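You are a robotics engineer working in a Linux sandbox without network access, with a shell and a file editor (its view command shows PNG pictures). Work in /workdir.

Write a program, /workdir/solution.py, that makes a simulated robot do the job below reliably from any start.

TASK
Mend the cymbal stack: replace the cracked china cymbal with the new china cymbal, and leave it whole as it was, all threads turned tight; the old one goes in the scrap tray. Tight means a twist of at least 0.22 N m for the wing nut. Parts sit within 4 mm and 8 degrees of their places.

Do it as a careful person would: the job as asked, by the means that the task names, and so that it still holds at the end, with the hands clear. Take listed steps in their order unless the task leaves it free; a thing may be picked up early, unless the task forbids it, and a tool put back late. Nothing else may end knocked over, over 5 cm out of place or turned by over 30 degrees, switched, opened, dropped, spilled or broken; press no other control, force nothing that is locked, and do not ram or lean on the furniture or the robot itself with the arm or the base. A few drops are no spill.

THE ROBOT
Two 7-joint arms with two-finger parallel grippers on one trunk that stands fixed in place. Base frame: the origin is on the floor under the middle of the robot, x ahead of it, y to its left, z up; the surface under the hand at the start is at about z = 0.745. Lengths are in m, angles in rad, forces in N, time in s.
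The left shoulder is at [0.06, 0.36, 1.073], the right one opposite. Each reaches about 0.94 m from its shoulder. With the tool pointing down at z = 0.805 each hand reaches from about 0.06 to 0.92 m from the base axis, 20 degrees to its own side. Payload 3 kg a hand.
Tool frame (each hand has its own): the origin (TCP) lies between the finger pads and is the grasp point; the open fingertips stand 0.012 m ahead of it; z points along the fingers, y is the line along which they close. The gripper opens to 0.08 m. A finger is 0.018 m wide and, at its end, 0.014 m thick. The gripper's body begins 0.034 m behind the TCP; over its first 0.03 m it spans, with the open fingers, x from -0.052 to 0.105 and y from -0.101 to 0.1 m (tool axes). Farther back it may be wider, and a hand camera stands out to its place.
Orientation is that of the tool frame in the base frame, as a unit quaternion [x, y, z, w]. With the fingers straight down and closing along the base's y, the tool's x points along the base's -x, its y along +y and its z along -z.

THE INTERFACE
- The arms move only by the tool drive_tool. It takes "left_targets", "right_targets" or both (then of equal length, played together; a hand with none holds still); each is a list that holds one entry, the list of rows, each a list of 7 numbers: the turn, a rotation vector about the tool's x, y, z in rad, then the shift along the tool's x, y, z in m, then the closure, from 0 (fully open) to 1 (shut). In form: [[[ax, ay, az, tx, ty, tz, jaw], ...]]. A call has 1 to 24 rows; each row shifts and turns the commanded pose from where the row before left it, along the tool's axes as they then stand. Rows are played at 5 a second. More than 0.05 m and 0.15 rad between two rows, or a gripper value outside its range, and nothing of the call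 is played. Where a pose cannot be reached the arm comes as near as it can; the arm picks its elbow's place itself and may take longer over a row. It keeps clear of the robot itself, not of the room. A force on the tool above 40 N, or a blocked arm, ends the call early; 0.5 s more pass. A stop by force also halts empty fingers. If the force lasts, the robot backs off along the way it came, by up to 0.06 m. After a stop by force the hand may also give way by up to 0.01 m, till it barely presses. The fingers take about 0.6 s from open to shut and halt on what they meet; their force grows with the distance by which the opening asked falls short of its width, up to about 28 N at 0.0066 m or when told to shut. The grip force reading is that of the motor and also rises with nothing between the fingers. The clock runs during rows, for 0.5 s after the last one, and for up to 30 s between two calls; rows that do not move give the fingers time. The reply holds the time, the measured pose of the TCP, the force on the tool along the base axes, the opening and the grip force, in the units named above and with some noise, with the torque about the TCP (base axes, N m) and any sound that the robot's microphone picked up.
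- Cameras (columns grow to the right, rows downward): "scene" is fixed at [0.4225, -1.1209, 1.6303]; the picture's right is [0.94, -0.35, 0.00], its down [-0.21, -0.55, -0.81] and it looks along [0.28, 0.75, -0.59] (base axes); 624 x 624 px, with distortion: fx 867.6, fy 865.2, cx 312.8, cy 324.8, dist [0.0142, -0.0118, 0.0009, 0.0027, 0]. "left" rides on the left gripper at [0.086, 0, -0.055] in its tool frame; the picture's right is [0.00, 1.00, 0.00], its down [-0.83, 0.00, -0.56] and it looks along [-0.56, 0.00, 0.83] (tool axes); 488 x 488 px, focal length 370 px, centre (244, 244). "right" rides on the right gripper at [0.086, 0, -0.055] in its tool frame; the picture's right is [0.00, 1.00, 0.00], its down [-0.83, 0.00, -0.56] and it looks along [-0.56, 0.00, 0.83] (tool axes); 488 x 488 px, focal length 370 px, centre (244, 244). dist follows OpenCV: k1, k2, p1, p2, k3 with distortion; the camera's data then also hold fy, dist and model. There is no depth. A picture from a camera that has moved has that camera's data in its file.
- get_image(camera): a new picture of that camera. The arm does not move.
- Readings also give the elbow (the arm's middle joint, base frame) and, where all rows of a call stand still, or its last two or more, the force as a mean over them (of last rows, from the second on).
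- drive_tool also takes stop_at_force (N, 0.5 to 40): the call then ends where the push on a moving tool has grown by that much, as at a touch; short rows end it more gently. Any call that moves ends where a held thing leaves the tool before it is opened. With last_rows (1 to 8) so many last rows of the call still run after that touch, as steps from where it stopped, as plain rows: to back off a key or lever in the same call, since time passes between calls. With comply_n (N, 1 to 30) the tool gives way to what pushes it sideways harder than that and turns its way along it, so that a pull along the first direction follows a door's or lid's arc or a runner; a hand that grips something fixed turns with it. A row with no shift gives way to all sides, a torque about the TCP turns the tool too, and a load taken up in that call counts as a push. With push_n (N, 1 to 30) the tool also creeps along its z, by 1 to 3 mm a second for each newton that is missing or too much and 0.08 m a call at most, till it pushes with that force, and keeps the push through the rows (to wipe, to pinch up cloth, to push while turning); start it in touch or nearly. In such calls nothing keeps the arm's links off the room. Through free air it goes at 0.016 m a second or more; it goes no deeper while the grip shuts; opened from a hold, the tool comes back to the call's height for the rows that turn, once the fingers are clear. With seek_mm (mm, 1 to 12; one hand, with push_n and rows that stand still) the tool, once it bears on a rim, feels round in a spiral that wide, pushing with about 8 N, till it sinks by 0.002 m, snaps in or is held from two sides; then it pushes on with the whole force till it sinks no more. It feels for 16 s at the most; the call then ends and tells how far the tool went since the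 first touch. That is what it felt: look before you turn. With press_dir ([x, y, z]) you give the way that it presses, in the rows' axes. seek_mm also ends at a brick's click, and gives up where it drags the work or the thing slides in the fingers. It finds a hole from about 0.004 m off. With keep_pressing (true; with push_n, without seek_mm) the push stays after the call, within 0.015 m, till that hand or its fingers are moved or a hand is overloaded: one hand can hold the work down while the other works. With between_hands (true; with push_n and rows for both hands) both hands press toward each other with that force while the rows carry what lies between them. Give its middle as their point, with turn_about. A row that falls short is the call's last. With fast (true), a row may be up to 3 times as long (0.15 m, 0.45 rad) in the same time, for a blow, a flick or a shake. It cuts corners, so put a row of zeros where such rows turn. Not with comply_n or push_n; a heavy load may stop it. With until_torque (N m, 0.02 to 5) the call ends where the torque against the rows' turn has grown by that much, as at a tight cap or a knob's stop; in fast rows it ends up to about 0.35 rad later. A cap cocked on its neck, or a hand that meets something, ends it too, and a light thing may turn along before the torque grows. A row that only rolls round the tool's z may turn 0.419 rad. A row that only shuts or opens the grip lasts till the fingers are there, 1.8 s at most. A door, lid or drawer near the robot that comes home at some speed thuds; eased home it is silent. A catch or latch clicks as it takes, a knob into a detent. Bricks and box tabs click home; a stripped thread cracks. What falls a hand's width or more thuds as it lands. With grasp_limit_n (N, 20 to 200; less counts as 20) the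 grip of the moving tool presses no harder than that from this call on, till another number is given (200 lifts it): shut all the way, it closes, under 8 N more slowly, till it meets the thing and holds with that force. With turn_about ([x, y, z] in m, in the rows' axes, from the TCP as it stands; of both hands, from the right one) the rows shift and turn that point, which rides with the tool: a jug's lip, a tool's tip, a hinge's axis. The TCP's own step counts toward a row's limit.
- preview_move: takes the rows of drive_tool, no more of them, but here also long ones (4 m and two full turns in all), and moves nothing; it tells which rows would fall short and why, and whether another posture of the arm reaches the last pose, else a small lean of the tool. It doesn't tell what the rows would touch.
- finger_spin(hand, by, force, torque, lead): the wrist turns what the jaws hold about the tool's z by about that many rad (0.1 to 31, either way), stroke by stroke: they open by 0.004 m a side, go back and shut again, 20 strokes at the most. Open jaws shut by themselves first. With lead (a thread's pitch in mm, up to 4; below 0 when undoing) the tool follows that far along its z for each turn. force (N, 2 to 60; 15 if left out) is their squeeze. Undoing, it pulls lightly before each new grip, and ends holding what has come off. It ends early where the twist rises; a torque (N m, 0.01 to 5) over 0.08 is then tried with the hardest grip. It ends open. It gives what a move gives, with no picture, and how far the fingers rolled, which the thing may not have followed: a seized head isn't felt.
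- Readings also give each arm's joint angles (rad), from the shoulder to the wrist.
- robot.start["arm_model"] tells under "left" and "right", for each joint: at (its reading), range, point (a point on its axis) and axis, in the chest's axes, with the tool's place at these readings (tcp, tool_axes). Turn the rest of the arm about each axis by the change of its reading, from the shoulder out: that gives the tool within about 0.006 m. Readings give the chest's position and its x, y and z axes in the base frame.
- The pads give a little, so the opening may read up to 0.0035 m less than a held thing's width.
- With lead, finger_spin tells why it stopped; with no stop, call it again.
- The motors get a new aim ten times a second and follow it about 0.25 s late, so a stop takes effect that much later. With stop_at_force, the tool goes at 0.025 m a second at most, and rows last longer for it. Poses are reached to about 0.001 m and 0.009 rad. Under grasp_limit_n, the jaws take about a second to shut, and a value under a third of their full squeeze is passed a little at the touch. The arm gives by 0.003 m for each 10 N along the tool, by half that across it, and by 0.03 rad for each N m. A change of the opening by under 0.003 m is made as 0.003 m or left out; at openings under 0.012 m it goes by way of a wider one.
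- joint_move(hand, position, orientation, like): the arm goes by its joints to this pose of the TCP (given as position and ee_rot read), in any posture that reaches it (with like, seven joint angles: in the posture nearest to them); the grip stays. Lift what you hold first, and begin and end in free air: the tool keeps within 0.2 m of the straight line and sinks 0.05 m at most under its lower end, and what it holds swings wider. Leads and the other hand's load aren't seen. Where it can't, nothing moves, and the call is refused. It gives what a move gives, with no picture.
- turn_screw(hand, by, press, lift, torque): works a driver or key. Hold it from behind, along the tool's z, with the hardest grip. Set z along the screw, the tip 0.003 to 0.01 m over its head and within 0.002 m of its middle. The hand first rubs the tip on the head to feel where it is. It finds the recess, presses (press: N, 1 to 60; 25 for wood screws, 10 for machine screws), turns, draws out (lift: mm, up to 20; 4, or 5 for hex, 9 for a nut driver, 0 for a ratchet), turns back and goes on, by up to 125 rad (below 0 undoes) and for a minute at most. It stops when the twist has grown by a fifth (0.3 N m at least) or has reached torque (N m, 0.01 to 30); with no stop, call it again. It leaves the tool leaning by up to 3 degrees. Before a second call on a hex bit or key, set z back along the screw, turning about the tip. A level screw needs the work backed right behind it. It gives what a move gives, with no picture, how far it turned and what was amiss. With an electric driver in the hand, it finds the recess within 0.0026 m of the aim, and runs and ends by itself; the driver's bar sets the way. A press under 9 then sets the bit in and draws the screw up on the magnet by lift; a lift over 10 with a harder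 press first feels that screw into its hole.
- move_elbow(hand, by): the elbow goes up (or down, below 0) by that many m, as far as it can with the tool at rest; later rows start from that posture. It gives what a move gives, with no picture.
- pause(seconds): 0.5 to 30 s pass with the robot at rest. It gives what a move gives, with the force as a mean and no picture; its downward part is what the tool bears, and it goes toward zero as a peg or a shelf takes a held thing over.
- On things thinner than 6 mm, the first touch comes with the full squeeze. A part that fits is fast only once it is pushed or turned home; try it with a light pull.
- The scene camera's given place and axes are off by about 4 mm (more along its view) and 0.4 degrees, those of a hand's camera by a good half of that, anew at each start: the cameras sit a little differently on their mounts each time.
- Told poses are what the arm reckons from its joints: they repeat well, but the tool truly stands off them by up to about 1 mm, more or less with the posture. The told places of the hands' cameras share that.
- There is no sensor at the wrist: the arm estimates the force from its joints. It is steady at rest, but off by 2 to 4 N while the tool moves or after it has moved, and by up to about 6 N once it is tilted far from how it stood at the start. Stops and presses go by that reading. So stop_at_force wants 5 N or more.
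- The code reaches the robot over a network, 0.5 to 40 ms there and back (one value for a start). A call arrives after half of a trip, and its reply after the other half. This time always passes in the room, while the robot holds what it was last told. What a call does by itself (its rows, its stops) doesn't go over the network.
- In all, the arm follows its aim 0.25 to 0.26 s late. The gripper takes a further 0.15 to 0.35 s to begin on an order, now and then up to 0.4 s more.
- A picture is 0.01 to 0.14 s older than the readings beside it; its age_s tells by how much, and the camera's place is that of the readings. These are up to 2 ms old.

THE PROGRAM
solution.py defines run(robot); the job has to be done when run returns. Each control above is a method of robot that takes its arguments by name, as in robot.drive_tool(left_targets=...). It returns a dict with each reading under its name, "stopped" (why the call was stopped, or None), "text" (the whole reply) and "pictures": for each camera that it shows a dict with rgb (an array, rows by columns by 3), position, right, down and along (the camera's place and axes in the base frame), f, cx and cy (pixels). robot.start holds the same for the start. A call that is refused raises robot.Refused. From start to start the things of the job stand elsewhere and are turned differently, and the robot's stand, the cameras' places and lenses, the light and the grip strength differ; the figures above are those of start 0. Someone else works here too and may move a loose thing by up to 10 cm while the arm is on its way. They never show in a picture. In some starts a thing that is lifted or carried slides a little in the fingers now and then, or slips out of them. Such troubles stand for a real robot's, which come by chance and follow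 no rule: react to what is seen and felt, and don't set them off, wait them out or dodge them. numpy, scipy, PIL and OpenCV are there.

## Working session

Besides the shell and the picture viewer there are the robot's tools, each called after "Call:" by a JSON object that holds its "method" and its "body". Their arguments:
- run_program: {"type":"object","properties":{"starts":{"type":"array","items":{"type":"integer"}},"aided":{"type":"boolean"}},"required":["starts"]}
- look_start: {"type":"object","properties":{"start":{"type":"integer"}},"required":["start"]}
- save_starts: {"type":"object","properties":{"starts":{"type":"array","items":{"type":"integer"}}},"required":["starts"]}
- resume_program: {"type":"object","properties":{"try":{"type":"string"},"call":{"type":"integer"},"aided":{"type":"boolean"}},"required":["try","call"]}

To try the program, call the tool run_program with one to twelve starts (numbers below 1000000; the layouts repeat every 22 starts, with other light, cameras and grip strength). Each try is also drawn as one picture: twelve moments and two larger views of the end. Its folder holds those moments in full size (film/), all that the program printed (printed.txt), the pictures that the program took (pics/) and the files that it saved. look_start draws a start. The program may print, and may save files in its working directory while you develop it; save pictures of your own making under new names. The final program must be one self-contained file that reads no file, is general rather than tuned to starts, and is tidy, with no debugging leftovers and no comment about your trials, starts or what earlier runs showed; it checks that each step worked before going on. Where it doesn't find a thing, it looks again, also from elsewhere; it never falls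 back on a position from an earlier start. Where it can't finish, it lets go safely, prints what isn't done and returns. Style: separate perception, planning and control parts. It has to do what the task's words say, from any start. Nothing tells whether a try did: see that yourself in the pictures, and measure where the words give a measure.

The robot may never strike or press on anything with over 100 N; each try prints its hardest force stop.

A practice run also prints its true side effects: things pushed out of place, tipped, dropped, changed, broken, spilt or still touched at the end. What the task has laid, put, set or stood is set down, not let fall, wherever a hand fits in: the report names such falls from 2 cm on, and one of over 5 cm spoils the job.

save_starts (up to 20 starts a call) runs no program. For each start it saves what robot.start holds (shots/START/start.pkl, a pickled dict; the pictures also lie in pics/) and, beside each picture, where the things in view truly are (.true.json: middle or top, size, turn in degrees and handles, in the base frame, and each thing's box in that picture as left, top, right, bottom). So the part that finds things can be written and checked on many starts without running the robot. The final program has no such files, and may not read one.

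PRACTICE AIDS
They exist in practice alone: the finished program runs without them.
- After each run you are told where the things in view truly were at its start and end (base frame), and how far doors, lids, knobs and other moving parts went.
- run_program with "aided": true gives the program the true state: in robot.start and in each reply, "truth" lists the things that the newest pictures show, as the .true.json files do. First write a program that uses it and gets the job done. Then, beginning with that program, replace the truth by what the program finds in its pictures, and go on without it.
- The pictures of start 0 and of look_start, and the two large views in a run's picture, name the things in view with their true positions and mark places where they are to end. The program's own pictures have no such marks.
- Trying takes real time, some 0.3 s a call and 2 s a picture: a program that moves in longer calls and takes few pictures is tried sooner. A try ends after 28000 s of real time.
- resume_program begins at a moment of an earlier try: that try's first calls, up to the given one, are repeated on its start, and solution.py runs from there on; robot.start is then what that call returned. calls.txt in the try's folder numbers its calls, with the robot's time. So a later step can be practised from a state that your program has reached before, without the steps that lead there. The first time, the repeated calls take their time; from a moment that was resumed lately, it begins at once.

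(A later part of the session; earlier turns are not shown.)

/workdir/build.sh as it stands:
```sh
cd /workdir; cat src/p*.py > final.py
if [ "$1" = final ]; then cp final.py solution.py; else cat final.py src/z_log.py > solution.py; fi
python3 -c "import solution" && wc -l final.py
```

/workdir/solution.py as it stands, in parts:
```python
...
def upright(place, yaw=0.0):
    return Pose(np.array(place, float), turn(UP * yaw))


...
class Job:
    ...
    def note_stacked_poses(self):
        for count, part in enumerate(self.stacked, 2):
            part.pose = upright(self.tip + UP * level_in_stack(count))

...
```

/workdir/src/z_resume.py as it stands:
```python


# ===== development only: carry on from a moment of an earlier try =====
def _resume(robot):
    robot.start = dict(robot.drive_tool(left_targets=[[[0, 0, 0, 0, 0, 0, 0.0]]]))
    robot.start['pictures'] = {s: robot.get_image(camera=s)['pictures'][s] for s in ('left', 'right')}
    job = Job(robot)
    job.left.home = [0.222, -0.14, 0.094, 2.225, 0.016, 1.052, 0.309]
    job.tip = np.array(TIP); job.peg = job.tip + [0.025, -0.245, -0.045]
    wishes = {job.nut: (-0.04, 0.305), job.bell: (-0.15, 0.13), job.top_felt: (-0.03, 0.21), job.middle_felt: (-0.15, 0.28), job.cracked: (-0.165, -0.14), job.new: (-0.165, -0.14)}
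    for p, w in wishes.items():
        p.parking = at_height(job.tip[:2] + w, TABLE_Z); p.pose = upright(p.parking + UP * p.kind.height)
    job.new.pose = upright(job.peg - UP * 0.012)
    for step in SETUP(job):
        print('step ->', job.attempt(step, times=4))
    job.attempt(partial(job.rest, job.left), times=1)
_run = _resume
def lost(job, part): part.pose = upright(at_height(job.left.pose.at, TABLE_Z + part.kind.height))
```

```bash
cd /workdir; sed -n 1,270p src/p5_job.py
```

```text
# ---------------------------------------------------------------------------
# Control: the job
# ---------------------------------------------------------------------------

class Part:
    def __init__(self, name, kind):
        self.name, self.kind = name, kind
        self.pose = None        # where it was last seen
        self.hold = None        # its pose in the tool's frame, while it is held
        self.parking = None     # its place on the table


class Job:
    TIGHT = 0.32                # N m that the nut must bear at rest: the task's 0.22 and the reading's error

    def __init__(self, robot):
        self.left, self.right = Arm(robot, 'left'), Arm(robot, 'right')
        self.nut = Part('wing nut', NUT)
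        self.top_felt, self.middle_felt = Part('top felt', FELT), Part('middle felt', FELT)
        self.bell = Part('bell cymbal', BELL)
        self.cracked, self.new = Part('cracked china', CHINA), Part('new china', CHINA)
        self.stacked = [self.cracked, self.middle_felt, self.bell, self.top_felt, self.nut]
        self.parts = self.stacked + [self.new]
        self.held = {}          # arm: part
        self.tip = self.peg = self.tray = None
        self.snags = []         # where the fingers met something, as cylinders (top, radius)
        self.twists = []        # what the tightened nut was felt to bear

    def steps(self):
        left, right, between_nut_and_china = self.left, self.right, [self.top_felt, self.bell, self.middle_felt]
        return [('finding the stack', self.find_stack),
                ('finding the new china and the tray', self.find_supplies),
                ('undoing the wing nut', self.take_off_nut),
                *[(f'taking off the {part.name}', partial(self.park, left, part))
                  for part in between_nut_and_china + [self.cracked]],
                ('clearing the left hand', partial(self.rest, left)),
                ('putting the cracked china in the scrap tray', self.scrap),
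                ('fetching the new china', partial(self.park, right, self.new)),
                ('clearing the right hand', partial(self.rest, right)),
                *[(f'putting on the {part.name}', partial(self.put_on, part))
                  for part in [self.new] + between_nut_and_china[::-1]],
                ('tightening the wing nut', self.put_on_nut)]

    # -- moving about

    def travel(self, arm, goal):
        """Go to a pose; a wrist that has rolled over would soon meet its limits, and is unwound on a detour."""
        self.cross(arm, goal)
        if arm.rolled_over:
            self.cross(arm, resting_pose(arm.side))
            arm.unwind()
            self.cross(arm, goal)

    def cross(self, arm, goal):
        """Go to a pose through free air; a stop is looked into before going on."""
        for _ in range(3):
            part = self.held.get(arm)
            hanging = arm.pose.at[2] + 0.003 - lowest(part.kind, arm.pose.carrying(part.hold)) if part else 0.025
            posts = [post for post in (self.tip, self.peg) if post is not None]
            stop = arm.follow(path(arm.side, arm.pose, goal, hanging, posts))
            if not stop:
                return
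            if part:
                self.check_hold(arm)
            if 'held thing' not in stop:
                break
        raise Setback(f'the {arm.side} hand was stopped on its way')

    def rest(self, arm):
        goal = resting_pose(arm.side)
        self.travel(arm, goal if arm.pose.tilt < 2.9 else Pose(goal.at, arm.pose.axes))

    def look_at(self, arm, place, height):
        self.travel(arm, viewpoint(arm.side, place, height))
        return arm.look()

    # -- finding things

    def hunt(self, arm, name, detect, near=None):
        """Look down on one part of the table after another till `detect` finds its thing."""
        places = survey_places(arm.side)
        if near is not None:
            places = [at_height(near, TABLE_Z)] + sorted(places, key=partial(gap, near))
        for place in places:
            pose = detect(self.look_at(arm, place, 0.3))
            if pose:
                yield pose
        raise Setback(f'the {name} was not found')

    def find_stack(self):
        self.sight_stack()
        self.note_stacked_poses()
        wishes = {self.nut: (-0.04, 0.305), self.bell: (-0.15, 0.13), self.top_felt: (-0.03, 0.21),
                  self.middle_felt: (-0.15, 0.28), self.cracked: (-0.165, -0.14)}
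        views = [self.look_at(self.left, at_height(self.tip + offset, TABLE_Z), 0.3)
                 for offset in ([-0.12, -0.05, 0], [-0.1, 0.2, 0])]
        places = choose_places(views, self.tip, [(offset, part.kind.radius) for part, offset in wishes.items()])
        for part, place in zip(wishes, places):
            part.parking = place
        self.new.parking = self.cracked.parking

    def sight_stack(self):
        """Measure the place of the rod's tip from close by, with the empty left hand; returns that view."""
        arm, count = self.left, 1 + len(self.stacked)
        heights = TABLE_Z + np.array([0.11, 0.122, 0.134]) if self.tip is None else [self.tip[2]]
        detect = partial(search, kind=stack_kind(count), heights=heights, allowed=anywhere)
        known = [] if self.tip is None else [upright(self.tip)]
        for guess in chain(known, self.hunt(arm, 'stack', detect, self.tip)):
            view = self.look_at(arm, guess.at, 0.05)
            if self.nut in self.stacked:
                pose = recognise(view, stack_kind(count), guess, [(0.005, 0.005 if self.tip is None else 0, 0)], 0.45)
                tip = pose and pose.at
            else:
                tip = recognise_rod(view, guess.at, count)
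            if tip is not None:
                self.tip = tip
                return view

    def note_stacked_poses(self):
        for count, part in enumerate(self.stacked, 2):
            part.pose = upright(self.tip + UP * level_in_stack(count))

    def find_supplies(self):
        self.find_tray()
        heights = TABLE_Z + np.arange(0.03, 0.09, 0.012)
        detect = partial(search, kind=CHINA, heights=heights, allowed=partial(self.might_be, self.new))
        self.new.pose = next(self.hunt(self.right, self.new.name, detect))
        self.peg = self.new.pose.at + UP * 0.012

    def find_tray(self):
        detect = partial(search, kind=TRAY, heights=[TABLE_Z + 0.03], allowed=anywhere)
        near = None if self.tray is None else self.tray.at
        self.tray = next(self.hunt(self.right, 'scrap tray', detect, near))

    def might_be(self, part, places):
        """Which places a part could be at: low down or on something, and not where its twin is."""
        kind = part.kind
        others = [other for other in self.parts if other is not part and other.pose is not None]
        possible = places[..., 2] < TABLE_Z + (0.1 if kind is CHINA else kind.height + 0.025)
        for other in others:
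            possible |= within(other.pose.at, other.kind.radius + kind.radius)(places)
        for other in others:
            if other.kind is kind and (other not in self.stacked or kind is CHINA):
                possible &= ~within(other.pose.at, max(kind.radius, 0.03))(places)
        return possible if part.pose is None else possible & within(part.pose.at, 0.3)(places)

    def locate(self, arm, part):
        """Measure a part's pose from close by, searching for it if it is not where it was."""
        if part in self.stacked:
            return self.locate_on_stack(part)
        pose = recognise(self.look_at(arm, part.pose.at, 0.08), part.kind, part.pose, RESTING[:1], 0.43)
        guesses = self.hunt(arm, part.name, partial(self.spot_stray, part), part.pose.at)
        while pose is None:
            guess = next(guesses)
            pose = recognise(self.look_at(arm, guess.at, 0.08), part.kind, guess, RESTING, 0.43)
        part.pose = pose
        if part is self.nut and gap(pose.at, self.tip) < 0.004:
            self.stacked.append(part)
            raise Setback('the wing nut is on the rod')

    def locate_on_stack(self, part):
        view = self.sight_stack()
        self.note_stacked_poses()
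        if part is self.nut:
            pose = search(view, NUT, self.tip[2] + np.array([0.001, 0.008]), within(self.tip, 0.004), 0.33)
        else:
            pose = recognise(view, part.kind, part.pose, IN_PLACE)
        if pose is None:
            self.stacked.remove(part)
            raise Setback(f'the {part.name} is not on the stack')
        part.pose = pose

    def spot_stray(self, part, view):
        """The rough pose of a part that has gone astray, or None; a felt on its rim is first pushed over."""
        allowed = partial(self.might_be, part)
        rolled = part.kind is FELT and search(view, ROLLED_FELT, TABLE_Z + np.array([0.035, 0.044]), allowed)
        rolled = rolled and recognise(self.look_at(self.left, rolled.at, 0.08), ROLLED_FELT, rolled, RESTING[1:2], 0.43)
        if rolled:
            self.topple(part, rolled)
            raise Setback(f'the {part.name} stood on its rim')
        heights = TABLE_Z + part.kind.height + np.arange(0.002, 0.11, 0.015)
        return search(view, part.kind, heights, allowed, 0.33, stray=True)

    def topple(self, felt, rolled):
        """Push the top of a felt that stands on its rim, if there is room toward the felt's parking place."""
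        arm, axis = self.left, rolled.axes[:, 0]
        arm.set_opening(0.0)
        for way in sorted([axis, -axis], key=lambda way: gap(rolled.at + 0.03 * way, felt.parking)):
            start = Pose(rolled.at - 0.036 * way + UP * 0.007, leaning(arm.side, rolled.at))
            self.travel(arm, start.raised(0.07))
            if arm.feel_to(start) and arm.feel_to(Pose(start.at + 0.04 * way, start.axes)):
                felt.pose = upright(rolled.at + 0.03 * way - UP * (ROLLED_FELT.height - FELT.height))
                return
            arm.feel_to(arm.pose.raised(0.07))

    # -- taking and leaving parts

    def reach_round(self, arm, part, **how):
        """Bring the open fingers round a part, and make sure that it is still there."""
        arm.set_opening(GRIPS[part.kind].opening)
        goal = grip_pose(arm.side, part.kind, part.pose, **how)
        self.travel(arm, Pose(at_height(goal.at, arm.pose.at[2]), goal.axes))
        least_z = TABLE_Z
        if not arm.feel_to(goal):
            if part.kind is not FELT or arm.distance_to(goal) > 0.006:
                self.snags += [(tip, 0.0) for tip in arm.pose.world(fingertips(part.kind))]
                raise Setback(f'the fingers do not get round the {part.name}')
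            least_z = arm.pose.at[2] + 0.001        # a felt is tall enough to be gripped over a low edge
        pose = recognise(arm.look(), part.kind, part.pose, REACHED)
        if pose is None:
            raise Setback(f'the {part.name} is not between the fingers')
        part.pose = pose
        goal = grip_pose(arm.side, part.kind, pose, **how)
        goal = goal.raised(max(least_z - goal.at[2], 0))
        if arm.distance_to(goal) > 0.003:
            arm.feel_to(goal)
        arm.settle(goal)

    def grip(self, arm, part):
        grip = GRIPS[part.kind]
        if part.kind is not FELT:
            arm.set_opening(grip.squeeze)
        else:
            for _ in range(6):          # felt may spring away from the fingers as they meet it
                arm.set_opening(grip.squeeze + 0.0065)
                arm.set_opening(grip.squeeze)
                if not arm.hold_still() and 1.2 < arm.squeeze < 4.5:
                    break
        if not arm.gripping or np.abs(np.subtract(grip.widths, arm.opening)).min() > 0.004:
            raise Setback(f'the grip on the {part.name} is not as wide as it should be')

    def lift(self, arm, part):
        """Lift a gripped part straight up till it is clear of what it was on."""
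        start = arm.pose
        part.hold = start.inverse().carrying(part.pose)
        self.held[arm] = part
        clear = max([TABLE_Z + 0.03] + [post[2] for post in (self.tip, self.peg) if gap(post, part.pose.at) < 0.135])
        lifted = arm.feel_to(start.raised(clear + 0.01 - lowest(part.kind, part.pose)), limit=10)
        if lifted and arm.gripping and part in self.stacked:
            self.stacked.remove(part)
        self.check_hold(arm)
        if not lifted:
            arm.feel_to(start)
            raise Setback(f'the {part.name} does not come free')

    def swing_for(self, arm, part, destination):
        """How to turn the grip, so that the hand is clear of other parts and the part arrives unturned."""
        if part in self.stacked:
            return 0.0
        wish = 0.0
        if destination is not None:
            wish = part.pose.yaw + bearing(arm.side, destination) - bearing(arm.side, part.pose.at)
        obstacles = [(other.pose.at + UP * top, radius) for other in self.parts if other is not part
                     for radius, _, top in other.kind.solids]
        return clearest_swing(arm.side, part.kind, part.pose, np.clip(wish, -0.6, 0.7), obstacles + self.snags)

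    def pick(self, arm, part, destination=None):
        self.locate(arm, part)
        self.reach_round(arm, part, swing=self.swing_for(arm, part, destination))
        self.grip(arm, part)
        self.lift(arm, part)

    def check_hold(self, arm):
        """See how the held part sits in the fingers now; returns the view with that part left out."""
        part, view = self.held[arm], arm.look()
        if not arm.gripping:
            part.pose = upright(at_height(arm.pose.at, TABLE_Z + part.kind.height))
            del self.held[arm]
```

```bash
cd /workdir; sed -n 271,520p src/p5_job.py; cat src/z_drop.py
```

```text
            raise Setback(f'the {part.name} has slipped out of the fingers')
        pose = recognise_held(view, part.kind, part.hold, arm.opening)
        if pose is None:
            raise Setback(f'the {part.name} sits badly in the fingers')
        part.pose, part.hold = pose, view.tool.inverse().carrying(pose)
        for radius, bottom, top in part.kind.solids:
            view.mask(pose.world(join([circle(radius, bottom), circle(radius, top)]).points))
        return view

    def release(self, arm):
        part = self.held.pop(arm)
        part.pose = arm.pose.carrying(part.hold)
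        arm.set_opening(GRIPS[part.kind].opening)

    def set_down(self, arm, place):
        """Stand the held part on the surface at a place, and see that it stays there."""
        part = self.held[arm]
        top = place + UP * part.kind.height
        self.travel(arm, placing_pose(arm.side, part.kind, part.hold, top + UP * 0.04))
        self.check_hold(arm)
        goal = placing_pose(arm.side, part.kind, part.hold, top - UP * 0.001)
        arm.feel_to(goal.raised(0.008))
        self.check_hold(arm)
        arm.feel_to(placing_pose(arm.side, part.kind, part.hold, top - UP * 0.001), stride=0.002)
        if arm.pose.carrying(part.hold).at[2] > top[2] + 0.012:
            raise Setback(f'something is in the way under the {part.name}')
        self.release(arm)
        pose = recognise(arm.look(), part.kind, upright(part.pose.at, part.pose.yaw), RESTING[:1])
        arm.follow([arm.pose.raised(0.05)])
        if pose is None:
            raise Setback(f'the {part.name} did not stay where it was set down')
        part.pose = pose

    def park(self, arm, part):
        self.pick(arm, part)
        self.set_down(arm, part.parking)

    def scrap(self):
        arm, part = self.right, self.cracked
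        self.find_tray()
        self.pick(arm, part)
        self.set_down(arm, self.tray.at - UP * TRAY.height)
        self.find_tray()
        if np.abs(self.tray.local(part.pose.at)[:2]).max() > TRAY.radius - CHINA.radius:
            raise Setback('the cracked china is not inside the tray')

    # -- building up the stack

    def aim_at_rod(self, part):
        """Bring the held part to where the camera sees the rod past it, and see that the rod has not moved."""
        arm, kind = self.left, part.kind
        if kind is NUT:
            aside = np.array([0.0, 0.02, 0.005])
        else:
            aside = -outward(arm.side, self.tip) * (kind.radius + 0.025)
        self.travel(arm, placing_pose(arm.side, kind, part.hold, self.tip + UP * (kind.height + 0.013) + aside))
        tip = recognise_rod(self.check_hold(arm), self.tip, 1 + len(self.stacked))
        if tip is None or gap(tip, self.tip) > 0.004:
            raise Setback('the rod is not where it was')

    def thread_on(self, part, level):
        """Lower the held part over the rod till its top is at a level over the tip."""
        arm, kind = self.left, part.kind

        def pose_at(height, miss):
            return placing_pose(arm.side, kind, part.hold, self.tip + miss + UP * height)

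        self.aim_at_rod(part)
        self.travel(arm, pose_at(kind.height + 0.013, 0))
        arm.feel_to(pose_at(kind.seat + 0.009, 0))
        for miss in [np.zeros(3), *circle(0.0012, 0, count=6).points]:
            self.check_hold(arm)
            arm.settle(pose_at(kind.seat + 0.003, miss))
            entered = max(level, kind.seat - 0.008)
            arm.feel_to(pose_at(entered, miss), stride=0.002, limit=6)
            self.check_hold(arm)
            if part.pose.at[2] - self.tip[2] < entered + 0.0025:
                break
            arm.follow([pose_at(kind.seat + 0.004, miss)])
        else:
            raise Setback(f'the {part.name} does not go over the rod')
        arm.feel_to(arm.pose.raised(self.tip[2] + level - part.pose.at[2]))
        self.release(arm)
        self.stacked.append(part)

    def fetch(self, part):
        """Pick up a part for the stack; one that had to be gripped askew is set down and taken afresh."""
        arm = self.left
        self.sight_stack()
        self.pick(arm, part, self.tip)
        if part.pose.tilt > 0.1 or arm.opening > GRIPS[part.kind].widths[0] + 0.004:
            self.set_down(arm, part.parking)
            self.pick(arm, part, self.tip)

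    def put_on(self, part):
        if part not in self.stacked:
            self.fetch(part)
            self.thread_on(part, level_in_stack(2 + len(self.stacked)))
        view = self.sight_stack()
        self.note_stacked_poses()
        pose = recognise(view, part.kind, part.pose, [(0.004, 0.005, 0.03)])
        if pose is None or gap(pose.at, self.tip) > 0.003 or abs(pose.at[2] - part.pose.at[2]) > 0.004:
            self.stacked.remove(part)
            raise Setback(f'the {part.name} does not sit in its place')

    # -- the wing nut

    def regrip_nut(self, yaw, lead):
        """With open fingers, roll back to about a yaw, look at the nut and grip its hub again."""
        arm, nut = self.left, self.nut
        arm.roll(yaw - arm.yaw)
        pose = recognise(arm.look(), NUT, upright(nut.pose.at, nut.pose.yaw), IN_PLACE)
        if pose is None:
            raise Setback('the wing nut is not between the fingers')
        nut.pose = pose
        if gap(pose.at, self.tip) > 0.001:
            self.tip = at_height((pose.at + self.tip) / 2, self.tip[2])
        centred = Pose(at_height(self.tip, pose.at[2]), pose.axes)
        arm.settle(grip_pose(arm.side, NUT, centred, lead, yaw - np.pi / 2))
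        self.grip(arm, nut)

    def turn_nut(self, to_yaw, **options):
        arm, nut = self.left, self.nut
        hold = arm.pose.inverse().carrying(nut.pose)
        stop = arm.roll(to_yaw - arm.yaw, PITCH, **options)
        nut.pose = upright(at_height(self.tip, arm.pose.carrying(hold).at[2]), arm.pose.carrying(hold).yaw)
        return stop

    def nut_is_free(self):
        """Pull lightly: a nut that is still on its thread holds the hand back."""
        arm, start = self.left, self.left.pose
        arm.follow([start.raised(0.003)], stride=0.0015)
        free = arm.pose.at[2] - start.at[2] > 0.002
        arm.follow([start])
        return free

    def take_off_nut(self):
        arm, nut = self.left, self.nut
        if nut not in self.stacked:
            return self.park(arm, nut)
        self.locate(arm, nut)
        self.reach_round(arm, nut, lowest_yaw=NUT_YAWS[0])
        self.grip(arm, nut)
        for _ in range(24):
            self.turn_nut(0.0)
            if nut.pose.at[2] - self.tip[2] > NUT_REST - 0.0015 and self.nut_is_free():
                self.lift(arm, nut)
                return self.set_down(arm, nut.parking)
            arm.set_opening(GRIPS[NUT].opening)
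            self.regrip_nut(-np.pi, 0.0)
        raise Setback('the wing nut does not come off')

    def twist_nut(self):
        """Turn the nut in small steps till it resists the resting hand; returns the twist that letting go takes off."""
        arm = self.left
        arm.hold_still()
        unloaded = arm.twist
        for yaw in arm.yaw - 0.04 * np.arange(1, 30):
            self.turn_nut(yaw)
            arm.hold_still()
            if arm.twist - unloaded > self.TIGHT + 0.05:
                break
        loaded = arm.twist
        arm.set_opening(GRIPS[NUT].opening)
        return loaded - arm.twist

    def put_on_nut(self):
        if self.nut in self.stacked:
            self.locate(self.left, self.nut)
            self.reach_round(self.left, self.nut)
        else:
            self.fetch(self.nut)
            self.thread_on(self.nut, NUT_REST)
        self.tighten_nut()

    def tighten_nut(self):
        """Run the nut down, and turn it on till it has borne the twist in two separate grips."""
        arm, nut, lead = self.left, self.nut, -0.45
        resisted = False
        for _ in range(36):
            self.regrip_nut(wrapped(nut.pose.yaw + lead, NUT_YAWS[1] - np.pi, np.pi), lead)
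            down = nut.pose.at[2] - self.tip[2] < level_in_stack(len(STACK)) + 0.002
            if resisted and down:
                twist = self.twist_nut()
                resisted = twist > 0.15
                if twist >= self.TIGHT:
                    self.twists.append(twist)
                if len(self.twists) == 2:
                    arm.follow([arm.pose.raised(0.06)])
                    return
                continue
            yaw = arm.yaw
            stop = self.turn_nut(-np.pi, stride=0.07 if down or resisted else 0.4, until_torque=0.4)
            arm.set_opening(GRIPS[NUT].opening)
            if resisted and yaw - arm.yaw < 0.5:
                self.take_off_nut()
                raise Setback('the wing nut binds before it is down')
            resisted = bool(stop)
        raise Setback('the wing nut does not get tight')

    # -- when things go wrong

    def free_hand(self, arm):
        """Leave whatever the hand holds in a safe place, and draw the hand up."""
        part = self.held.get(arm)
        if part and part not in self.stacked:
            with suppress(Setback):
                self.travel(arm, placing_pose(arm.side, part.kind, part.hold, part.parking + UP * 0.07))
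            above_table = lowest(part.kind, arm.pose.carrying(part.hold)) - TABLE_Z
            arm.feel_to(arm.pose.raised(-above_table - 0.002), stride=0.003)
        if arm in self.held:
            self.release(arm)
        elif arm.opening < 0.055:
            arm.set_opening(0.06)
        if arm.pose.at[2] < TABLE_Z + 0.17:
            arm.feel_to(Pose(at_height(arm.pose.at, TABLE_Z + 0.17), arm.pose.axes), limit=12)

    def attempt(self, step, times=8):
        """Returns None once the step has worked, else its last setback."""
        last = None
        for _ in range(times):
            try:
                step()
                return None
            except Setback as setback:
                last = setback
                for arm in (self.left, self.right):
                    with suppress(Setback):
                        self.free_hand(arm)
        return last


def run(robot):
    job = Job(robot)
    steps = job.steps()
    for index, (name, step) in enumerate(steps):
        setback = job.attempt(step)
        if setback:
            print(f'Gave up {name}: {setback}. Not done:', ', '.join(name for name, _ in steps[index:]))
            break
    else:
        print(f'The stack is mended, its nut bore {min(job.twists):.2f} N m, and the cracked china is in the tray.')
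    for arm in (job.left, job.right):
        job.attempt(partial(job.rest, arm), times=1)


# ===== development only: the test harness opens the fingers on the way, to practise recovery =====
import random as _random
_D = {'arm': None, 'done': set()}
_tr = Job.travel
def _tr2(self, arm, goal):
    part = self.held.get(arm)
    if part and gap(arm.pose.at, goal.at) > 0.12:
        key = (part.name, arm.side, gap(goal.at, self.tip) < 0.14)
        if key not in _D['done'] and _random.random() < DROP.get(part.kind, 0):
            _D['arm'] = arm; _D['name'] = part.name
        _D['done'].add(key)
    return _tr(self, arm, goal)
Job.travel = _tr2
_dr = Arm.drive
def _dr2(self, steps, **k):
    if _D['arm'] is not self: return _dr(self, steps, **k)
    _D['arm'] = None
    steps = steps[:22]; i = _random.randrange(1, max(len(steps) - 3, 2))
    wide = 1 - min(self.opening + 0.02, 0.08) / 0.08
    rows = [[*map(float, s), self.closure if n < i else wide] for n, s in enumerate(steps[:i + 4])]
    self._read(self.robot.drive_tool(**{self.side + '_targets': [rows]}))
    _dr(self, [np.zeros(6)] * 3); _dr(self, [np.zeros(6)])
    _log('## DROP', _D['name'], self.pose.at * 1000); _L['notes'].append('DROP ' + _D['name'])
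    return 'the held thing left the tool'
Arm.drive = _dr2
DROP = {NUT: 0.15, FELT: 0.4, BELL: 0.4, CHINA: 0.3}
```

```bash
cd /workdir; cat showlog.sh; ls runs | tail -20; ./showlog.sh runs/029_start61 500 540 2>/dev/null | cut -c1-200 | head -70; grep -n "fit sight_stack\|fit recognise_rod" runs/029_start61/log.txt | tail -3
```

```text
#!/bin/sh
# usage: showlog.sh rundir from to [truthword]
awk -v a=$2 -v b=$3 '$1>=a && $1<=b' $1/log.txt | python3 -c "
import sys,re
w='$4'
for l in sys.stdin:
    l=l.rstrip()
    if ' PIC ' in l:
        head,rest=l.split(' PIC ');cam=rest.split()[0]
        items=re.findall(r'([a-z ]{3,5}\[[^\]]*\] t\S+ y\S+)',rest[len(cam):])
        l=head+' PIC '+cam[0]+' '+' '.join(i.strip() for i in items if w and re.search(w,i))
    l=re.sub(r'^\s*(\d+)\s+[\d.]+\s+\d+',r'\1',l);l=re.sub(r' +',' ',l).replace(\"{'stop_at_force': \",'{sf').replace('recognise','rec').replace('[ ','[').replace(' ]',']').replace(', ',',')
    print(l[:230])
"
027_start106
027_start107
028_start47
028_start48
028_start49
028_start50
028_start51
028_start52
028_start53
028_start54
029_start55
029_start56
029_start57
029_start58
029_start59
029_start60
029_start61
029_start62
030_start61
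031_start57
500 PIC l 
500 !! SETBACK the top felt has slipped out of the fingers
500 >> free_hand
501 l 1 [742.6 109.8 900.2] y-3.49 F [-1.6,2.0,-1.7] Mz -0.06 w 0.0598 0.1
502 l 4 [742.4 110.2 914.9] y-3.49 F [-0.2,1.2,-1.6] Mz -0.22 w 0.0598 0.0 {sf12}
502 >> free_hand
502 >> put_on top felt
502 >> sight_stack
503 l 4 [781.4 95.2 916.7] y-3.50 F [-0.3,1.3,-1.8] Mz -0.05 w 0.0598 0.2
504 PIC l 
504 fit rec_rod [785. 94.1 867.1] d [-0. 0.2 0.] tilt 0.0 yaw 0 score 0.55 seen 0.90
504 fit rec_rod [785.4 93.9 867.1] d [0.4 -0.2 0.] tilt 0.0 yaw 0 score 0.59 seen 1.00
504 >> locate top felt
505 l 5 [739.3 110.6 843.4] y-3.50 F [-0.1,2.1,-1.4] Mz -0.14 w 0.0598 0.1
506 PIC l 
506 fit rec [740.2 112.9 760.1] d [-1.8 3.4 -2.9] tilt 0.0 yaw 0 score 0.17 seen 1.00 tier 0 NONE
507 l 9 [705.7 124.8 1044.2] y-3.49 F [-0.7,2.7,-1.8] Mz -0.16 w 0.0598 0.1
508 PIC l 
508 search 0.0175 (array([657.2,186.1,757.1]),0,0)
509 l 9 [652.8 187.1 837.5] y-3.43 F [-0.2,1.4,-1.1] Mz -0.11 w 0.0598 0.1
510 PIC l 
510 fit rec [659. 184.6 762.1] d [1.8 -1.4 5.1] tilt 0.0 yaw 0 score 0.74 seen 1.00 tier 0
510 swing -0.07
510 >> reach_round top felt
511 l 1 [652.8 187. 837.6] y-3.43 F [-0.3,1.4,-1.0] Mz -0.11 w 0.0598 0.1
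512 l 2 [655.5 186.8 836.6] y-3.49 F [-0.8,0.4,0.3] Mz 0.02 w 0.0598 0.1
513 l 16 [656.3 186.6 763.9] y-3.49 F [-0.9,1.2,-0.7] Mz -0.03 w 0.0598 0.1 {sf8}
514 PIC l 
514 fit rec [659.6 184.3 763.6] d [0.5 -0.3 1.5] tilt 0.0 yaw 0 score 0.73 seen 1.00 tier 0
515 l 2 [656.2 186.6 764.9] y-3.49 F [-0.1,0.6,-1.6] Mz -0.05 w 0.0598 0.0
516 l 2 [656. 185.5 764.8] y-3.49 F [0.1,1.8,-0.8] Mz -0.09 w 0.0598 0.2
517 l 2 [656.2 186.6 764.9] y-3.49 F [0.5,1.6,-0.9] Mz -0.06 w 0.0598 0.0
518 l 1 [657. 186.4 764.7] y-3.49 F [-0.3,2.1,-1.3] Mz -0.07 w 0.0389 0.2
519 l 1 [657. 186.3 765.] y-3.49 F [-0.2,2.0,-1.0] Mz -0.09 w 0.0323 0.5 ['stopped in row 1 (left hand): the held thing left the tool; the commanded pose is now the ']
520 l 3 [657. 186.3 765.] y-3.49 F [-0.4,2.1,-1.1] Mz -0.07 w 0.0329 2.7
520 >> lift top felt
521 l 9 [657.2 186.7 804.] y-3.49 F [0.0,2.7,-1.0] Mz -0.18 w 0.0329 2.3 {sf10}
522 PIC l 
522 fit held [659.9 184.8 802.1] d [-0.1 0.3 -0.6] tilt 0.8 yaw 160 score 0.70 seen 0.82 tier 0
522 >> thread_on top felt
522 >> aim_at_rod top felt
523 l 9 [742.6 110. 900.1] y-3.50 F [-0.9,2.3,-0.6] Mz -0.15 w 0.0329 1.6
524 PIC l 
524 fit held [745.3 108.3 898.] d [-0. 0. -0.] tilt 0.7 yaw 160 score 0.67 seen 0.82 tier 0
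524 fit rec_rod [784.6 94.2 867.1] d [-0.8 0.4 0.] tilt 0.0 yaw 0 score 0.57 seen 0.85
524 fit rec_rod [784.6 94.2 867.1] d [0.1 -0. 0.] tilt 0.0 yaw 0 score 0.67 seen 1.00
525 l 4 [751.9 107.3 899.3] y-3.50 F [0.8,3.0,-1.9] Mz -0.21 w 0.0329 2.4 ['left hand out of reach,approached as far as the arm can: row 1 (row 1: joint 5,6 at its ']
526 l 8 [753.1 106.5 900.2] y-3.50 F [-0.5,2.4,-1.5] Mz -0.11 w 0.0329 3.0 {sf8} ['left hand out of reach,approached as far as the arm can: row 1 (row 1: joint 5,6 at its ']
527 l 17 [754.2 106.5 901.1] y-3.50 F [-0.5,2.7,-2.0] Mz -0.07 w 0.0329 2.7 {sf8} ['left hand out of reach,approached as far as the arm can: row 2 (row 2: joint 5,6 at its ']
528 l 17 [755.8 106.3 903.] y-3.50 F [-1.5,2.2,-1.4] Mz -0.08 w 0.0329 2.0 {sf8} ['left hand out of reach,approached as far as the arm can: row 2 (row 2: joint 5,6 at its ']
529 PIC l 
529 fit held [758.6 104.6 900.6] d [0. 0. 0.1] tilt 1.4 yaw 160 score 0.66 seen 0.82 tier 0
530 l 2 [756.7 106.4 901.9] y-3.50 F [-0.2,2.4,-0.8] Mz -0.1 w 0.0329 2.4 ['left hand out of reach,approached as far as the arm can: row 1 (row 1: joint 5,6 at its ']
531 l 2 [757.4 106.3 902.] y-3.49 F [-0.8,1.8,-2.0] Mz -0.18 w 0.0329 2.2 ['left hand out of reach,approached as far as the arm can: row 1 (row 1: joint 5,6 at its ']
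532 l 2 [758.5 106. 901.6] y-3.49 F [-2.2,0.7,-1.2] Mz -0.14 w 0.0329 1.9 ['left hand out of reach,approached as far as the arm can: row 1 (row 1: joint 5,6 at its ']
533 l 2 [758.5 105.9 901.8] y-3.49 F [-2.3,0.6,-1.1] Mz -0.11 w 0.0329 3.5 ['left hand out of reach,approached as far as the arm can: row 1 (row 1: joint 5,6 at its ']
533 !! SETBACK the left hand cannot get to [0.8 0.1 0.9]
533 >> free_hand
534 l 10 [752. 304.6 816.6] y-3.22 F [0.6,1.8,-1.6] Mz -0.15 w 0.0329 2.2
535 l 19 [752.5 304.4 764.7] y-3.22 F [-0.2,1.8,2.8] Mz -0.04 w 0.0329 2.8 {sf8}
536 l 1 [752.1 304.3 763.4] y-3.22 F [-0.1,1.3,-1.9] Mz -0.06 w 0.0598 0.1
537 l 24 [751.3 304.1 880.9] y-3.22 F [0.3,2.3,-1.9] Mz -0.25 w 0.0598 0.1 {sf12}
538 l 8 [751.5 304.2 914.3] y-3.22 F [-0.3,1.4,-1.8] Mz -0.13 w 0.0598 0.0 {sf12}
538 >> free_hand
538 >> put_on top felt
538 >> sight_stack
539 l 9 [768.3 186.5 918.] y-3.38 F [0.2,2.2,-1.9] Mz -0.1 w 0.0598 0.1 ['left hand out of reach,approached as far as the arm can: row 5 (row 5: joint 5,6 at its ']
540 PIC l 
540 fit rec_rod [784.8 94.5 867.1] d [-0.5 0.7 0.] tilt 0.0 yaw 0 score 0.53 seen 0.79
540 fit rec_rod [785.2 95.2 867.1] d [0.4 0.7 0.] tilt 0.0 yaw 0 score 0.52 seen 1.00
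984: 616  817.8 1260       fit recognise_rod [785.4  93.8 867.1] d [ 0.4 -0.4  0. ] tilt 0.0 yaw 0 score 0.64 seen 1.00
1009: 630  841.6 1279       fit recognise_rod [784.8  94.4 867.1] d [-0.6  0.6  0. ] tilt 0.0 yaw 0 score 0.52 seen 0.94
1010: 630  841.6 1279       fit recognise_rod [783.9  94.3 867.1] d [-0.9 -0.2  0. ] tilt 0.0 yaw 0 score 0.57 seen 1.00
```

```bash
cd /workdir; sh build.sh; cat src/z_resume.py >> solution.py; cat >> solution.py <<'EOF'
TIP=[0.785,0.094,0.8671]
def SETUP(job):
    job.stacked=[job.new, job.middle_felt, job.bell]; job.note_stacked_poses()
    job.cracked.pose=upright([0.7,-0.4,0.773])
    job.top_felt.pose=upright([0.755,0.304,0.763])
    return [partial(job.put_on, job.top_felt)]
EOF
sed -n 535,541p runs/029_start61/calls.txt | cut -c1-150
```

```text
1307 final.py
535 719.9 s drive_tool
536 721.2 s drive_tool
537 726.5 s drive_tool
538 728.7 s drive_tool
539 730.2 s drive_tool
540 730.2 s get_image
541 732.2 s drive_tool
```

Call:
{"method": "resume_program", "body": {"try": "029_start61", "call": 538, "aided": true}}

```text
start 61: the program ran to its end; ended at 861 s after 115 calls; force stops 0; side effects: none; picture: runs/032_start61/film.png
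truly, at the start (base frame, m): cymbal felt middle [0.785, 0.095, 0.845], turned -90.0 degrees; new china cymbal middle [0.81, -0.15, 0.796], turned -90.0 degrees; small bell cymbal middle [0.785, 0.095, 0.823], turned -90.0 degrees; wing nut middle [0.785, 0.095, 0.865], turned -90.0 degrees; cracked china cymbal middle [0.785, 0.095, 0.801], turned -90.0 degrees; scrap top [0.865, -0.377, 0.758], turned -90.0 degrees; table cymbal stand middle [0.785, 0.095, 0.81], turned -90.0 degrees
truly, at the end (base frame, m): cymbal felt middle [0.785, 0.095, 0.845], turned 47.0 degrees; new china cymbal middle [0.785, 0.095, 0.801], turned -80.0 degrees; small bell cymbal middle [0.786, 0.096, 0.823], turned -88.0 degrees; wing nut middle [0.743, 0.4, 0.756], turned -1.0 degrees; cracked china cymbal middle [0.866, -0.374, 0.773], turned -133.0 degrees; scrap top [0.865, -0.377, 0.758], turned -90.0 degrees; scrap tray middle [0.865, -0.377, 0.766], turned -90.0 degrees; table cymbal stand middle [0.785, 0.095, 0.81], turned -90.0 degrees; cymbal kit board middle [0.85, -0.15, 0.783], turned -90.0 degrees; yellow band t-shirt middle [0.962, 0.358, 0.78], its own corners (two of the hem, then the upper outer ends) [[1.004, 0.384, 0.746], [0.964, 0.347, 0.746], [0.849, 0.385, 0.746], [0.932, 0.394, 0.746]], the middle of its top edge [0.93, 0.379, 0.803], 16% lying open
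step -> the fingers do not get round the top felt
calls 115 sim 860.6 real 190 5:unwind | 22:stack was not found | 66:left hand cannot get to [0.8 0.1 0.9] | 93:top felt slipped | 111:fingers do not get round top felt
```

```bash
cd /workdir; ./showlog.sh runs/032_start61 0 70 | cut -c1-210 | head -120
```

```text
1 l 1 [751.5 304.1 915.] y-3.22 F [0.3,1.3,-1.5] Mz -0.12 j [-2.431,-0.482] w 0.08 0.1
2 PIC l 
3 PIC r 
3 >> put_on top felt
3 >> fetch top felt
3 >> sight_stack
4 l 9 [768.1 185.4 916.7] y-3.38 F [0.2,2.0,-1.2] Mz -0.25 j [-2.857,-0.574] w 0.08 0.0 ['left hand out of reach,approached as far as the arm can: row 5 (row 5: joint 5,6 at its ']
5 l 10 [599.1 380.2 999.1] y-3.10 F [-0.7,1.1,-1.7] Mz -0.08 j [-2.667,-0.358] w 0.08 0.1
6 l 0 [599.6 379.7 998.8] y-3.10 F [-0.4,2.9,-2.0] Mz -0.26 j [1.552,0.531] w 0.08 0.1 {'hand': 'left','position': [0.5991,0.3802,0.9991],'orientation': [0.953100080762996,0.019001995314267495,0.302031714995199
7 l 12 [609.5 364.7 995.4] y-3.13 F [-0.1,1.8,-0.3] Mz -0.17 j [1.529,0.483] w 0.08 0.0 ['left hand out of reach,approached as far as the arm can: row 1 (row 1: joint 7 at its end']
8 PIC l 
8 fit rec_rod [782.3 95.9 867.1] d [-2.7 1.9 0.] tilt 0.0 yaw 0 score 0.73 seen 0.07
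8 fit rec_rod [782.3 95.9 867.1] d [0. 0. 0.] tilt 0.0 yaw 0 score 0.00 seen 0.00
9 l 11 [611.8 359.6 997.6] y-3.14 F [-0.7,2.5,-2.4] Mz -0.22 j [1.538,0.478] w 0.08 0.0 ['left hand out of reach,approached as far as the arm can: row 1 (row 1: joint 7 at its end']
10 PIC l 
10 search 0.09 None
11 l 8 [614.8 356.6 998.9] y-3.14 F [-0.3,2.3,-1.1] Mz -0.11 j [1.543,0.501] w 0.08 0.2 ['left hand out of reach,approached as far as the arm can: row 1 (row 1: joint 7 at its end']
12 PIC l 
12 search 0.09 None
13 l 13 [616.3 350.5 999.8] y-3.15 F [-0.1,2.4,-1.5] Mz -0.14 j [1.538,0.501] w 0.08 0.0 ['left hand out of reach,approached as far as the arm can: row 1 (row 1: joint 7 at its end']
14 PIC l 
14 search 0.09 None
15 l 7 [614.4 338.8 1004.] y-3.18 F [0.3,2.7,-2.1] Mz -0.12 j [1.539,0.497] w 0.08 0.0 ['left hand out of reach,approached as far as the arm can: row 1 (row 1: joint 7 at its end']
16 PIC l 
16 search 0.09 None
17 l 12 [605. 306.1 1007.1] y-3.25 F [1.1,2.2,-1.2] Mz -0.18 j [1.532,0.536] w 0.08 0.0 ['left hand out of reach,approached as far as the arm can: row 2 (row 2: joint 7 at its end']
18 PIC l 
18 search 0.09 None
19 l 8 [613.1 313.2 1009.4] y-3.24 F [-0.4,2.9,-0.9] Mz -0.22 j [1.532,0.541] w 0.08 0.0 ['left hand out of reach,approached as far as the arm can: row 1 (row 1: joint 7 at its end']
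20 PIC l 
20 search 0.09 None
21 l 7 [605.8 321.4 1012.7] y-3.23 F [0.8,1.3,-1.3] Mz -0.07 j [1.524,0.541] w 0.08 0.0 ['left hand out of reach,approached as far as the arm can: row 1 (row 1: joint 7 at its end']
22 PIC l 
22 search 0.09 None
22 !! SETBACK the stack was not found
22 >> free_hand
22 >> free_hand
22 >> put_on top felt
22 >> fetch top felt
22 >> sight_stack
23 l 11 [621.4 302. 1005.4] y-3.25 F [-0.9,3.2,-1.4] Mz -0.25 j [1.529,0.52] w 0.08 0.0 ['left hand out of reach,approached as far as the arm can: row 1 (row 1: joint 7 at its end']
24 PIC l 
24 fit rec_rod [783.8 95. 867.1] d [-1.2 1. 0.] tilt 0.0 yaw 0 score 0.62 seen 0.36
24 fit rec_rod [783.8 95. 867.1] d [0. 0. 0.] tilt 0.0 yaw 0 score 0.00 seen 0.00
25 l 9 [623.5 298.6 1006.2] y-3.26 F [-1.1,1.9,-1.1] Mz -0.21 j [1.538,0.543] w 0.08 0.1 ['left hand out of reach,approached as far as the arm can: row 1 (row 1: joint 7 at its end']
26 PIC l 
26 search 0.09 None
27 l 7 [627. 295.8 1008.3] y-3.27 F [-0.9,3.5,-1.6] Mz -0.37 j [1.545,0.539] w 0.08 0.1 ['left hand out of reach,approached as far as the arm can: row 1 (row 1: joint 7 at its end']
28 PIC l 
28 search 0.09 None
29 l 11 [628.6 288.9 1009.9] y-3.28 F [0.5,2.6,-1.7] Mz -0.07 j [1.538,0.541] w 0.08 0.0 ['left hand out of reach,approached as far as the arm can: row 1 (row 1: joint 7 at its end']
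30 PIC l 
30 search 0.09 None
31 l 5 [625.3 282.6 1012.2] y-3.30 F [0.3,2.7,-2.3] Mz -0.17 j [1.531,0.543] w 0.08 0.0 ['left hand out of reach,approached as far as the arm can: row 1 (row 1: joint 7 at its end']
32 PIC l 
32 search 0.09 (array([784.6,94.7,866.1]),0,0)
33 l 10 [638.7 265.7 1006.5] y-3.31 F [0.2,2.1,-1.5] Mz -0.09 j [1.534,0.503] w 0.08 0.1 ['left hand out of reach,approached as far as the arm can: row 1 (row 1: joint 7 at its end']
34 PIC l 
34 fit rec_rod [784.7 94.6 866.1] d [0. -0.1 0.] tilt 0.0 yaw 0 score 0.61 seen 0.85
34 fit rec_rod [784.3 95.1 866.1] d [-0.3 0.5 0.] tilt 0.0 yaw 0 score 0.60 seen 1.00
34 >> locate top felt
35 l 8 [751. 303.9 841.8] y-3.22 F [-0.3,1.6,-1.5] Mz -0.16 j [1.85,0.555] w 0.08 0.0
36 PIC l 
36 fit rec [755.1 304.2 762.8] d [0.1 0.2 -0.2] tilt 0.0 yaw 0 score 0.74 seen 1.00 tier 0
36 swing -0.27
36 >> reach_round top felt
37 l 1 [751. 303.9 841.8] y-3.22 F [-0.3,1.7,-1.4] Mz -0.14 j [1.85,0.555] w 0.0598 0.0
38 l 5 [752.5 305.9 842.6] y-3.49 F [-0.5,1.5,-1.6] Mz -0.17 j [1.88,0.707] w 0.0598 0.0
39 l 17 [752.5 305.4 764.2] y-3.49 F [-1.0,1.7,0.2] Mz -0.02 j [2.039,0.681] w 0.0598 0.1 {sf8}
40 PIC l 
40 fit rec [755.5 303.7 763.4] d [0.4 -0.5 0.6] tilt 0.0 yaw 0 score 0.73 seen 1.00 tier 0
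41 l 2 [752.5 305.4 764.2] y-3.49 F [-0.9,1.6,0.2] Mz -0.01 j [2.039,0.681] w 0.0598 0.1
42 l 2 [752.5 305.4 764.2] y-3.49 F [-0.8,1.7,0.2] Mz -0.01 j [2.039,0.681] w 0.0598 0.1
43 l 2 [751.9 305.6 764.5] y-3.49 F [0.5,1.9,-1.0] Mz -0.2 j [2.039,0.681] w 0.0598 0.0
44 l 1 [751.9 305.5 764.5] y-3.49 F [0.6,2.0,-1.1] Mz -0.17 j [2.039,0.681] w 0.0389 0.0
45 l 1 [752. 305.6 764.7] y-3.49 F [0.9,2.0,-0.4] Mz -0.2 j [2.039,0.681] w 0.0323 3.5
46 l 3 [752. 305.6 764.7] y-3.49 F [0.5,2.0,-1.0] Mz -0.19 j [2.039,0.681] w 0.0319 2.1 ['stopped in row 1 (left hand): the held thing left the tool; the commanded pose is now the ']
47 l 1 [752. 305.6 764.7] y-3.49 F [0.5,1.9,-1.0] Mz -0.2 j [2.039,0.681] w 0.0389 0.1
48 l 1 [752. 305.5 764.9] y-3.49 F [0.6,1.9,-0.6] Mz -0.2 j [2.037,0.681] w 0.0323 2.9
49 l 3 [752. 305.5 764.9] y-3.49 F [0.8,2.0,-0.5] Mz -0.19 j [2.037,0.681] w 0.0324 2.7 ['stopped in row 1 (left hand): the held thing left the tool; the commanded pose is now the ']
50 l 1 [752. 305.5 764.9] y-3.49 F [0.6,2.0,-1.0] Mz -0.21 j [2.037,0.681] w 0.0394 0.0
51 l 1 [752. 305.5 765.] y-3.49 F [0.6,2.0,-0.9] Mz -0.2 j [2.037,0.681] w 0.0334 3.2
52 l 3 [752. 305.5 765.] y-3.49 F [0.7,2.0,-0.6] Mz -0.2 j [2.037,0.681] w 0.0334 3.6
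52 >> lift top felt
53 l 9 [751.3 306. 804.5] y-3.49 F [0.3,1.4,-1.2] Mz -0.2 j [1.951,0.681] w 0.0333 3.1 {sf10}
54 PIC l 
54 fit held [755.1 304. 803.6] d [0.4 -0.2 0.6] tilt 1.1 yaw 160 score 0.66 seen 0.82 tier 0
54 >> thread_on top felt
54 >> aim_at_rod top felt
55 l 11 [742.2 143.1 898.3] y-3.50 F [-0.1,2.8,-0.5] Mz -0.27 j [1.581,0.464] w 0.0333 3.4 ['left hand out of reach,approached as far as the arm can: row 8 (row 8: joint 7 at its end']
56 PIC l 
56 fit held [745.7 141.2 897.1] d [-0.1 -0. -0.2] tilt 1.7 yaw 160 score 0.63 seen 0.82 tier 0
56 fit rec_rod [785. 94.4 866.1] d [0.7 -0.7 0.] tilt 0.0 yaw 0 score 0.47 seen 0.89
56 fit rec_rod [784.7 95.2 866.1] d [-0.3 0.8 0.] tilt 0.0 yaw 0 score 0.48 seen 1.00
57 l 4 [743.1 141.5 898.6] y-3.50 F [-0.4,2.2,0.2] Mz -0.14 j [1.578,0.468] w 0.0333 3.2 ['left hand out of reach,approached as far as the arm can: row 1 (row 1: joint 7 at its end']
58 l 13 [747.5 137.4 897.5] y-3.50 F [-0.9,1.7,-1.6] Mz -0.09 j [1.581,0.463] w 0.0333 2.9 {sf8} ['left hand out of reach,approached as far as the arm can: row 3 (row 3: joint 7 at its end']
59 l 24 [760.8 118. 898.1] y-3.52 F [-0.7,1.9,-1.0] Mz -0.16 j [1.581,0.445] w 0.0333 2.5 {sf8}
60 l 4 [761.5 116.3 898.2] y-3.52 F [-0.4,2.8,-1.7] Mz -0.23 j [1.578,0.443] w 0.0333 2.2 {sf8}
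61 l 15 [768.8 107.3 900.7] y-3.53 F [0.0,1.8,-1.1] Mz -0.12 j [1.58,0.429] w 0.0334 2.9 {sf8}
62 PIC l 
62 fit held [773.1 105.1 897.1] d [0.8 -0.3 -2.6] tilt 6.7 yaw 158 score 0.63 seen 0.85 tier 0
63 l 2 [768.7 107.3 900.6] y-3.53 F [0.1,1.8,-1.3] Mz -0.13 j [1.58,0.429] w 0.0331 2.7 ['left hand out of reach,approached as far as the arm can: row 1 (row 1: joint 7 at its end']
64 l 2 [770.5 105.2 898.3] y-3.53 F [-0.5,1.7,-1.1] Mz -0.1 j [1.555,0.407] w 0.033 1.7 ['left hand out of reach,approached as far as the arm can: row 1 (row 1: joint 7 at its end']
65 l 2 [776.9 99.4 893.7] y-3.54 F [0.2,2.4,-1.3] Mz -0.3 j [1.59,0.429] w 0.0329 1.5
66 l 2 [777. 99.6 893.9] y-3.54 F [-0.1,2.4,-0.9] Mz -0.22 j [1.59,0.429] w 0.0329 1.3 ['left hand out of reach,approached as far as the arm can: row 1 (row 1: joint 7 at its end']
66 !! SETBACK the left hand cannot get to [0.8 0.1 0.9]
66 >> free_hand
67 l 11 [776.9 99.7 897.] y-3.54 F [-1.2,1.7,-1.4] Mz -0.05 j [1.581,0.431] w 0.0329 1.6 ['left hand out of reach,approached as far as the arm can: row 1 (row 1: joint 7 at its end']
68 l 24 [776.3 99.8 877.3] y-3.54 F [-0.9,1.7,-1.8] Mz -0.13 j [1.627,0.408] w 0.0331 2.0 {sf8} ['stopped in row 9 (left hand): the force on the tool changed by as much as was asked; the c']
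69 l 24 [776.2 99.6 857.1] y-3.54 F [-1.9,1.6,-2.4] Mz -0.11 j [1.665,0.389] w 0.0327 0.7 {sf8} ['stopped in row 14 (left hand): the force on the tool changed by as much as was asked; the ']
70 l 1 [776.2 99.6 857.1] y-3.54 F [-0.3,2.2,-2.5] Mz -0.1 j [1.665,0.389] w 0.0597 0.0
```

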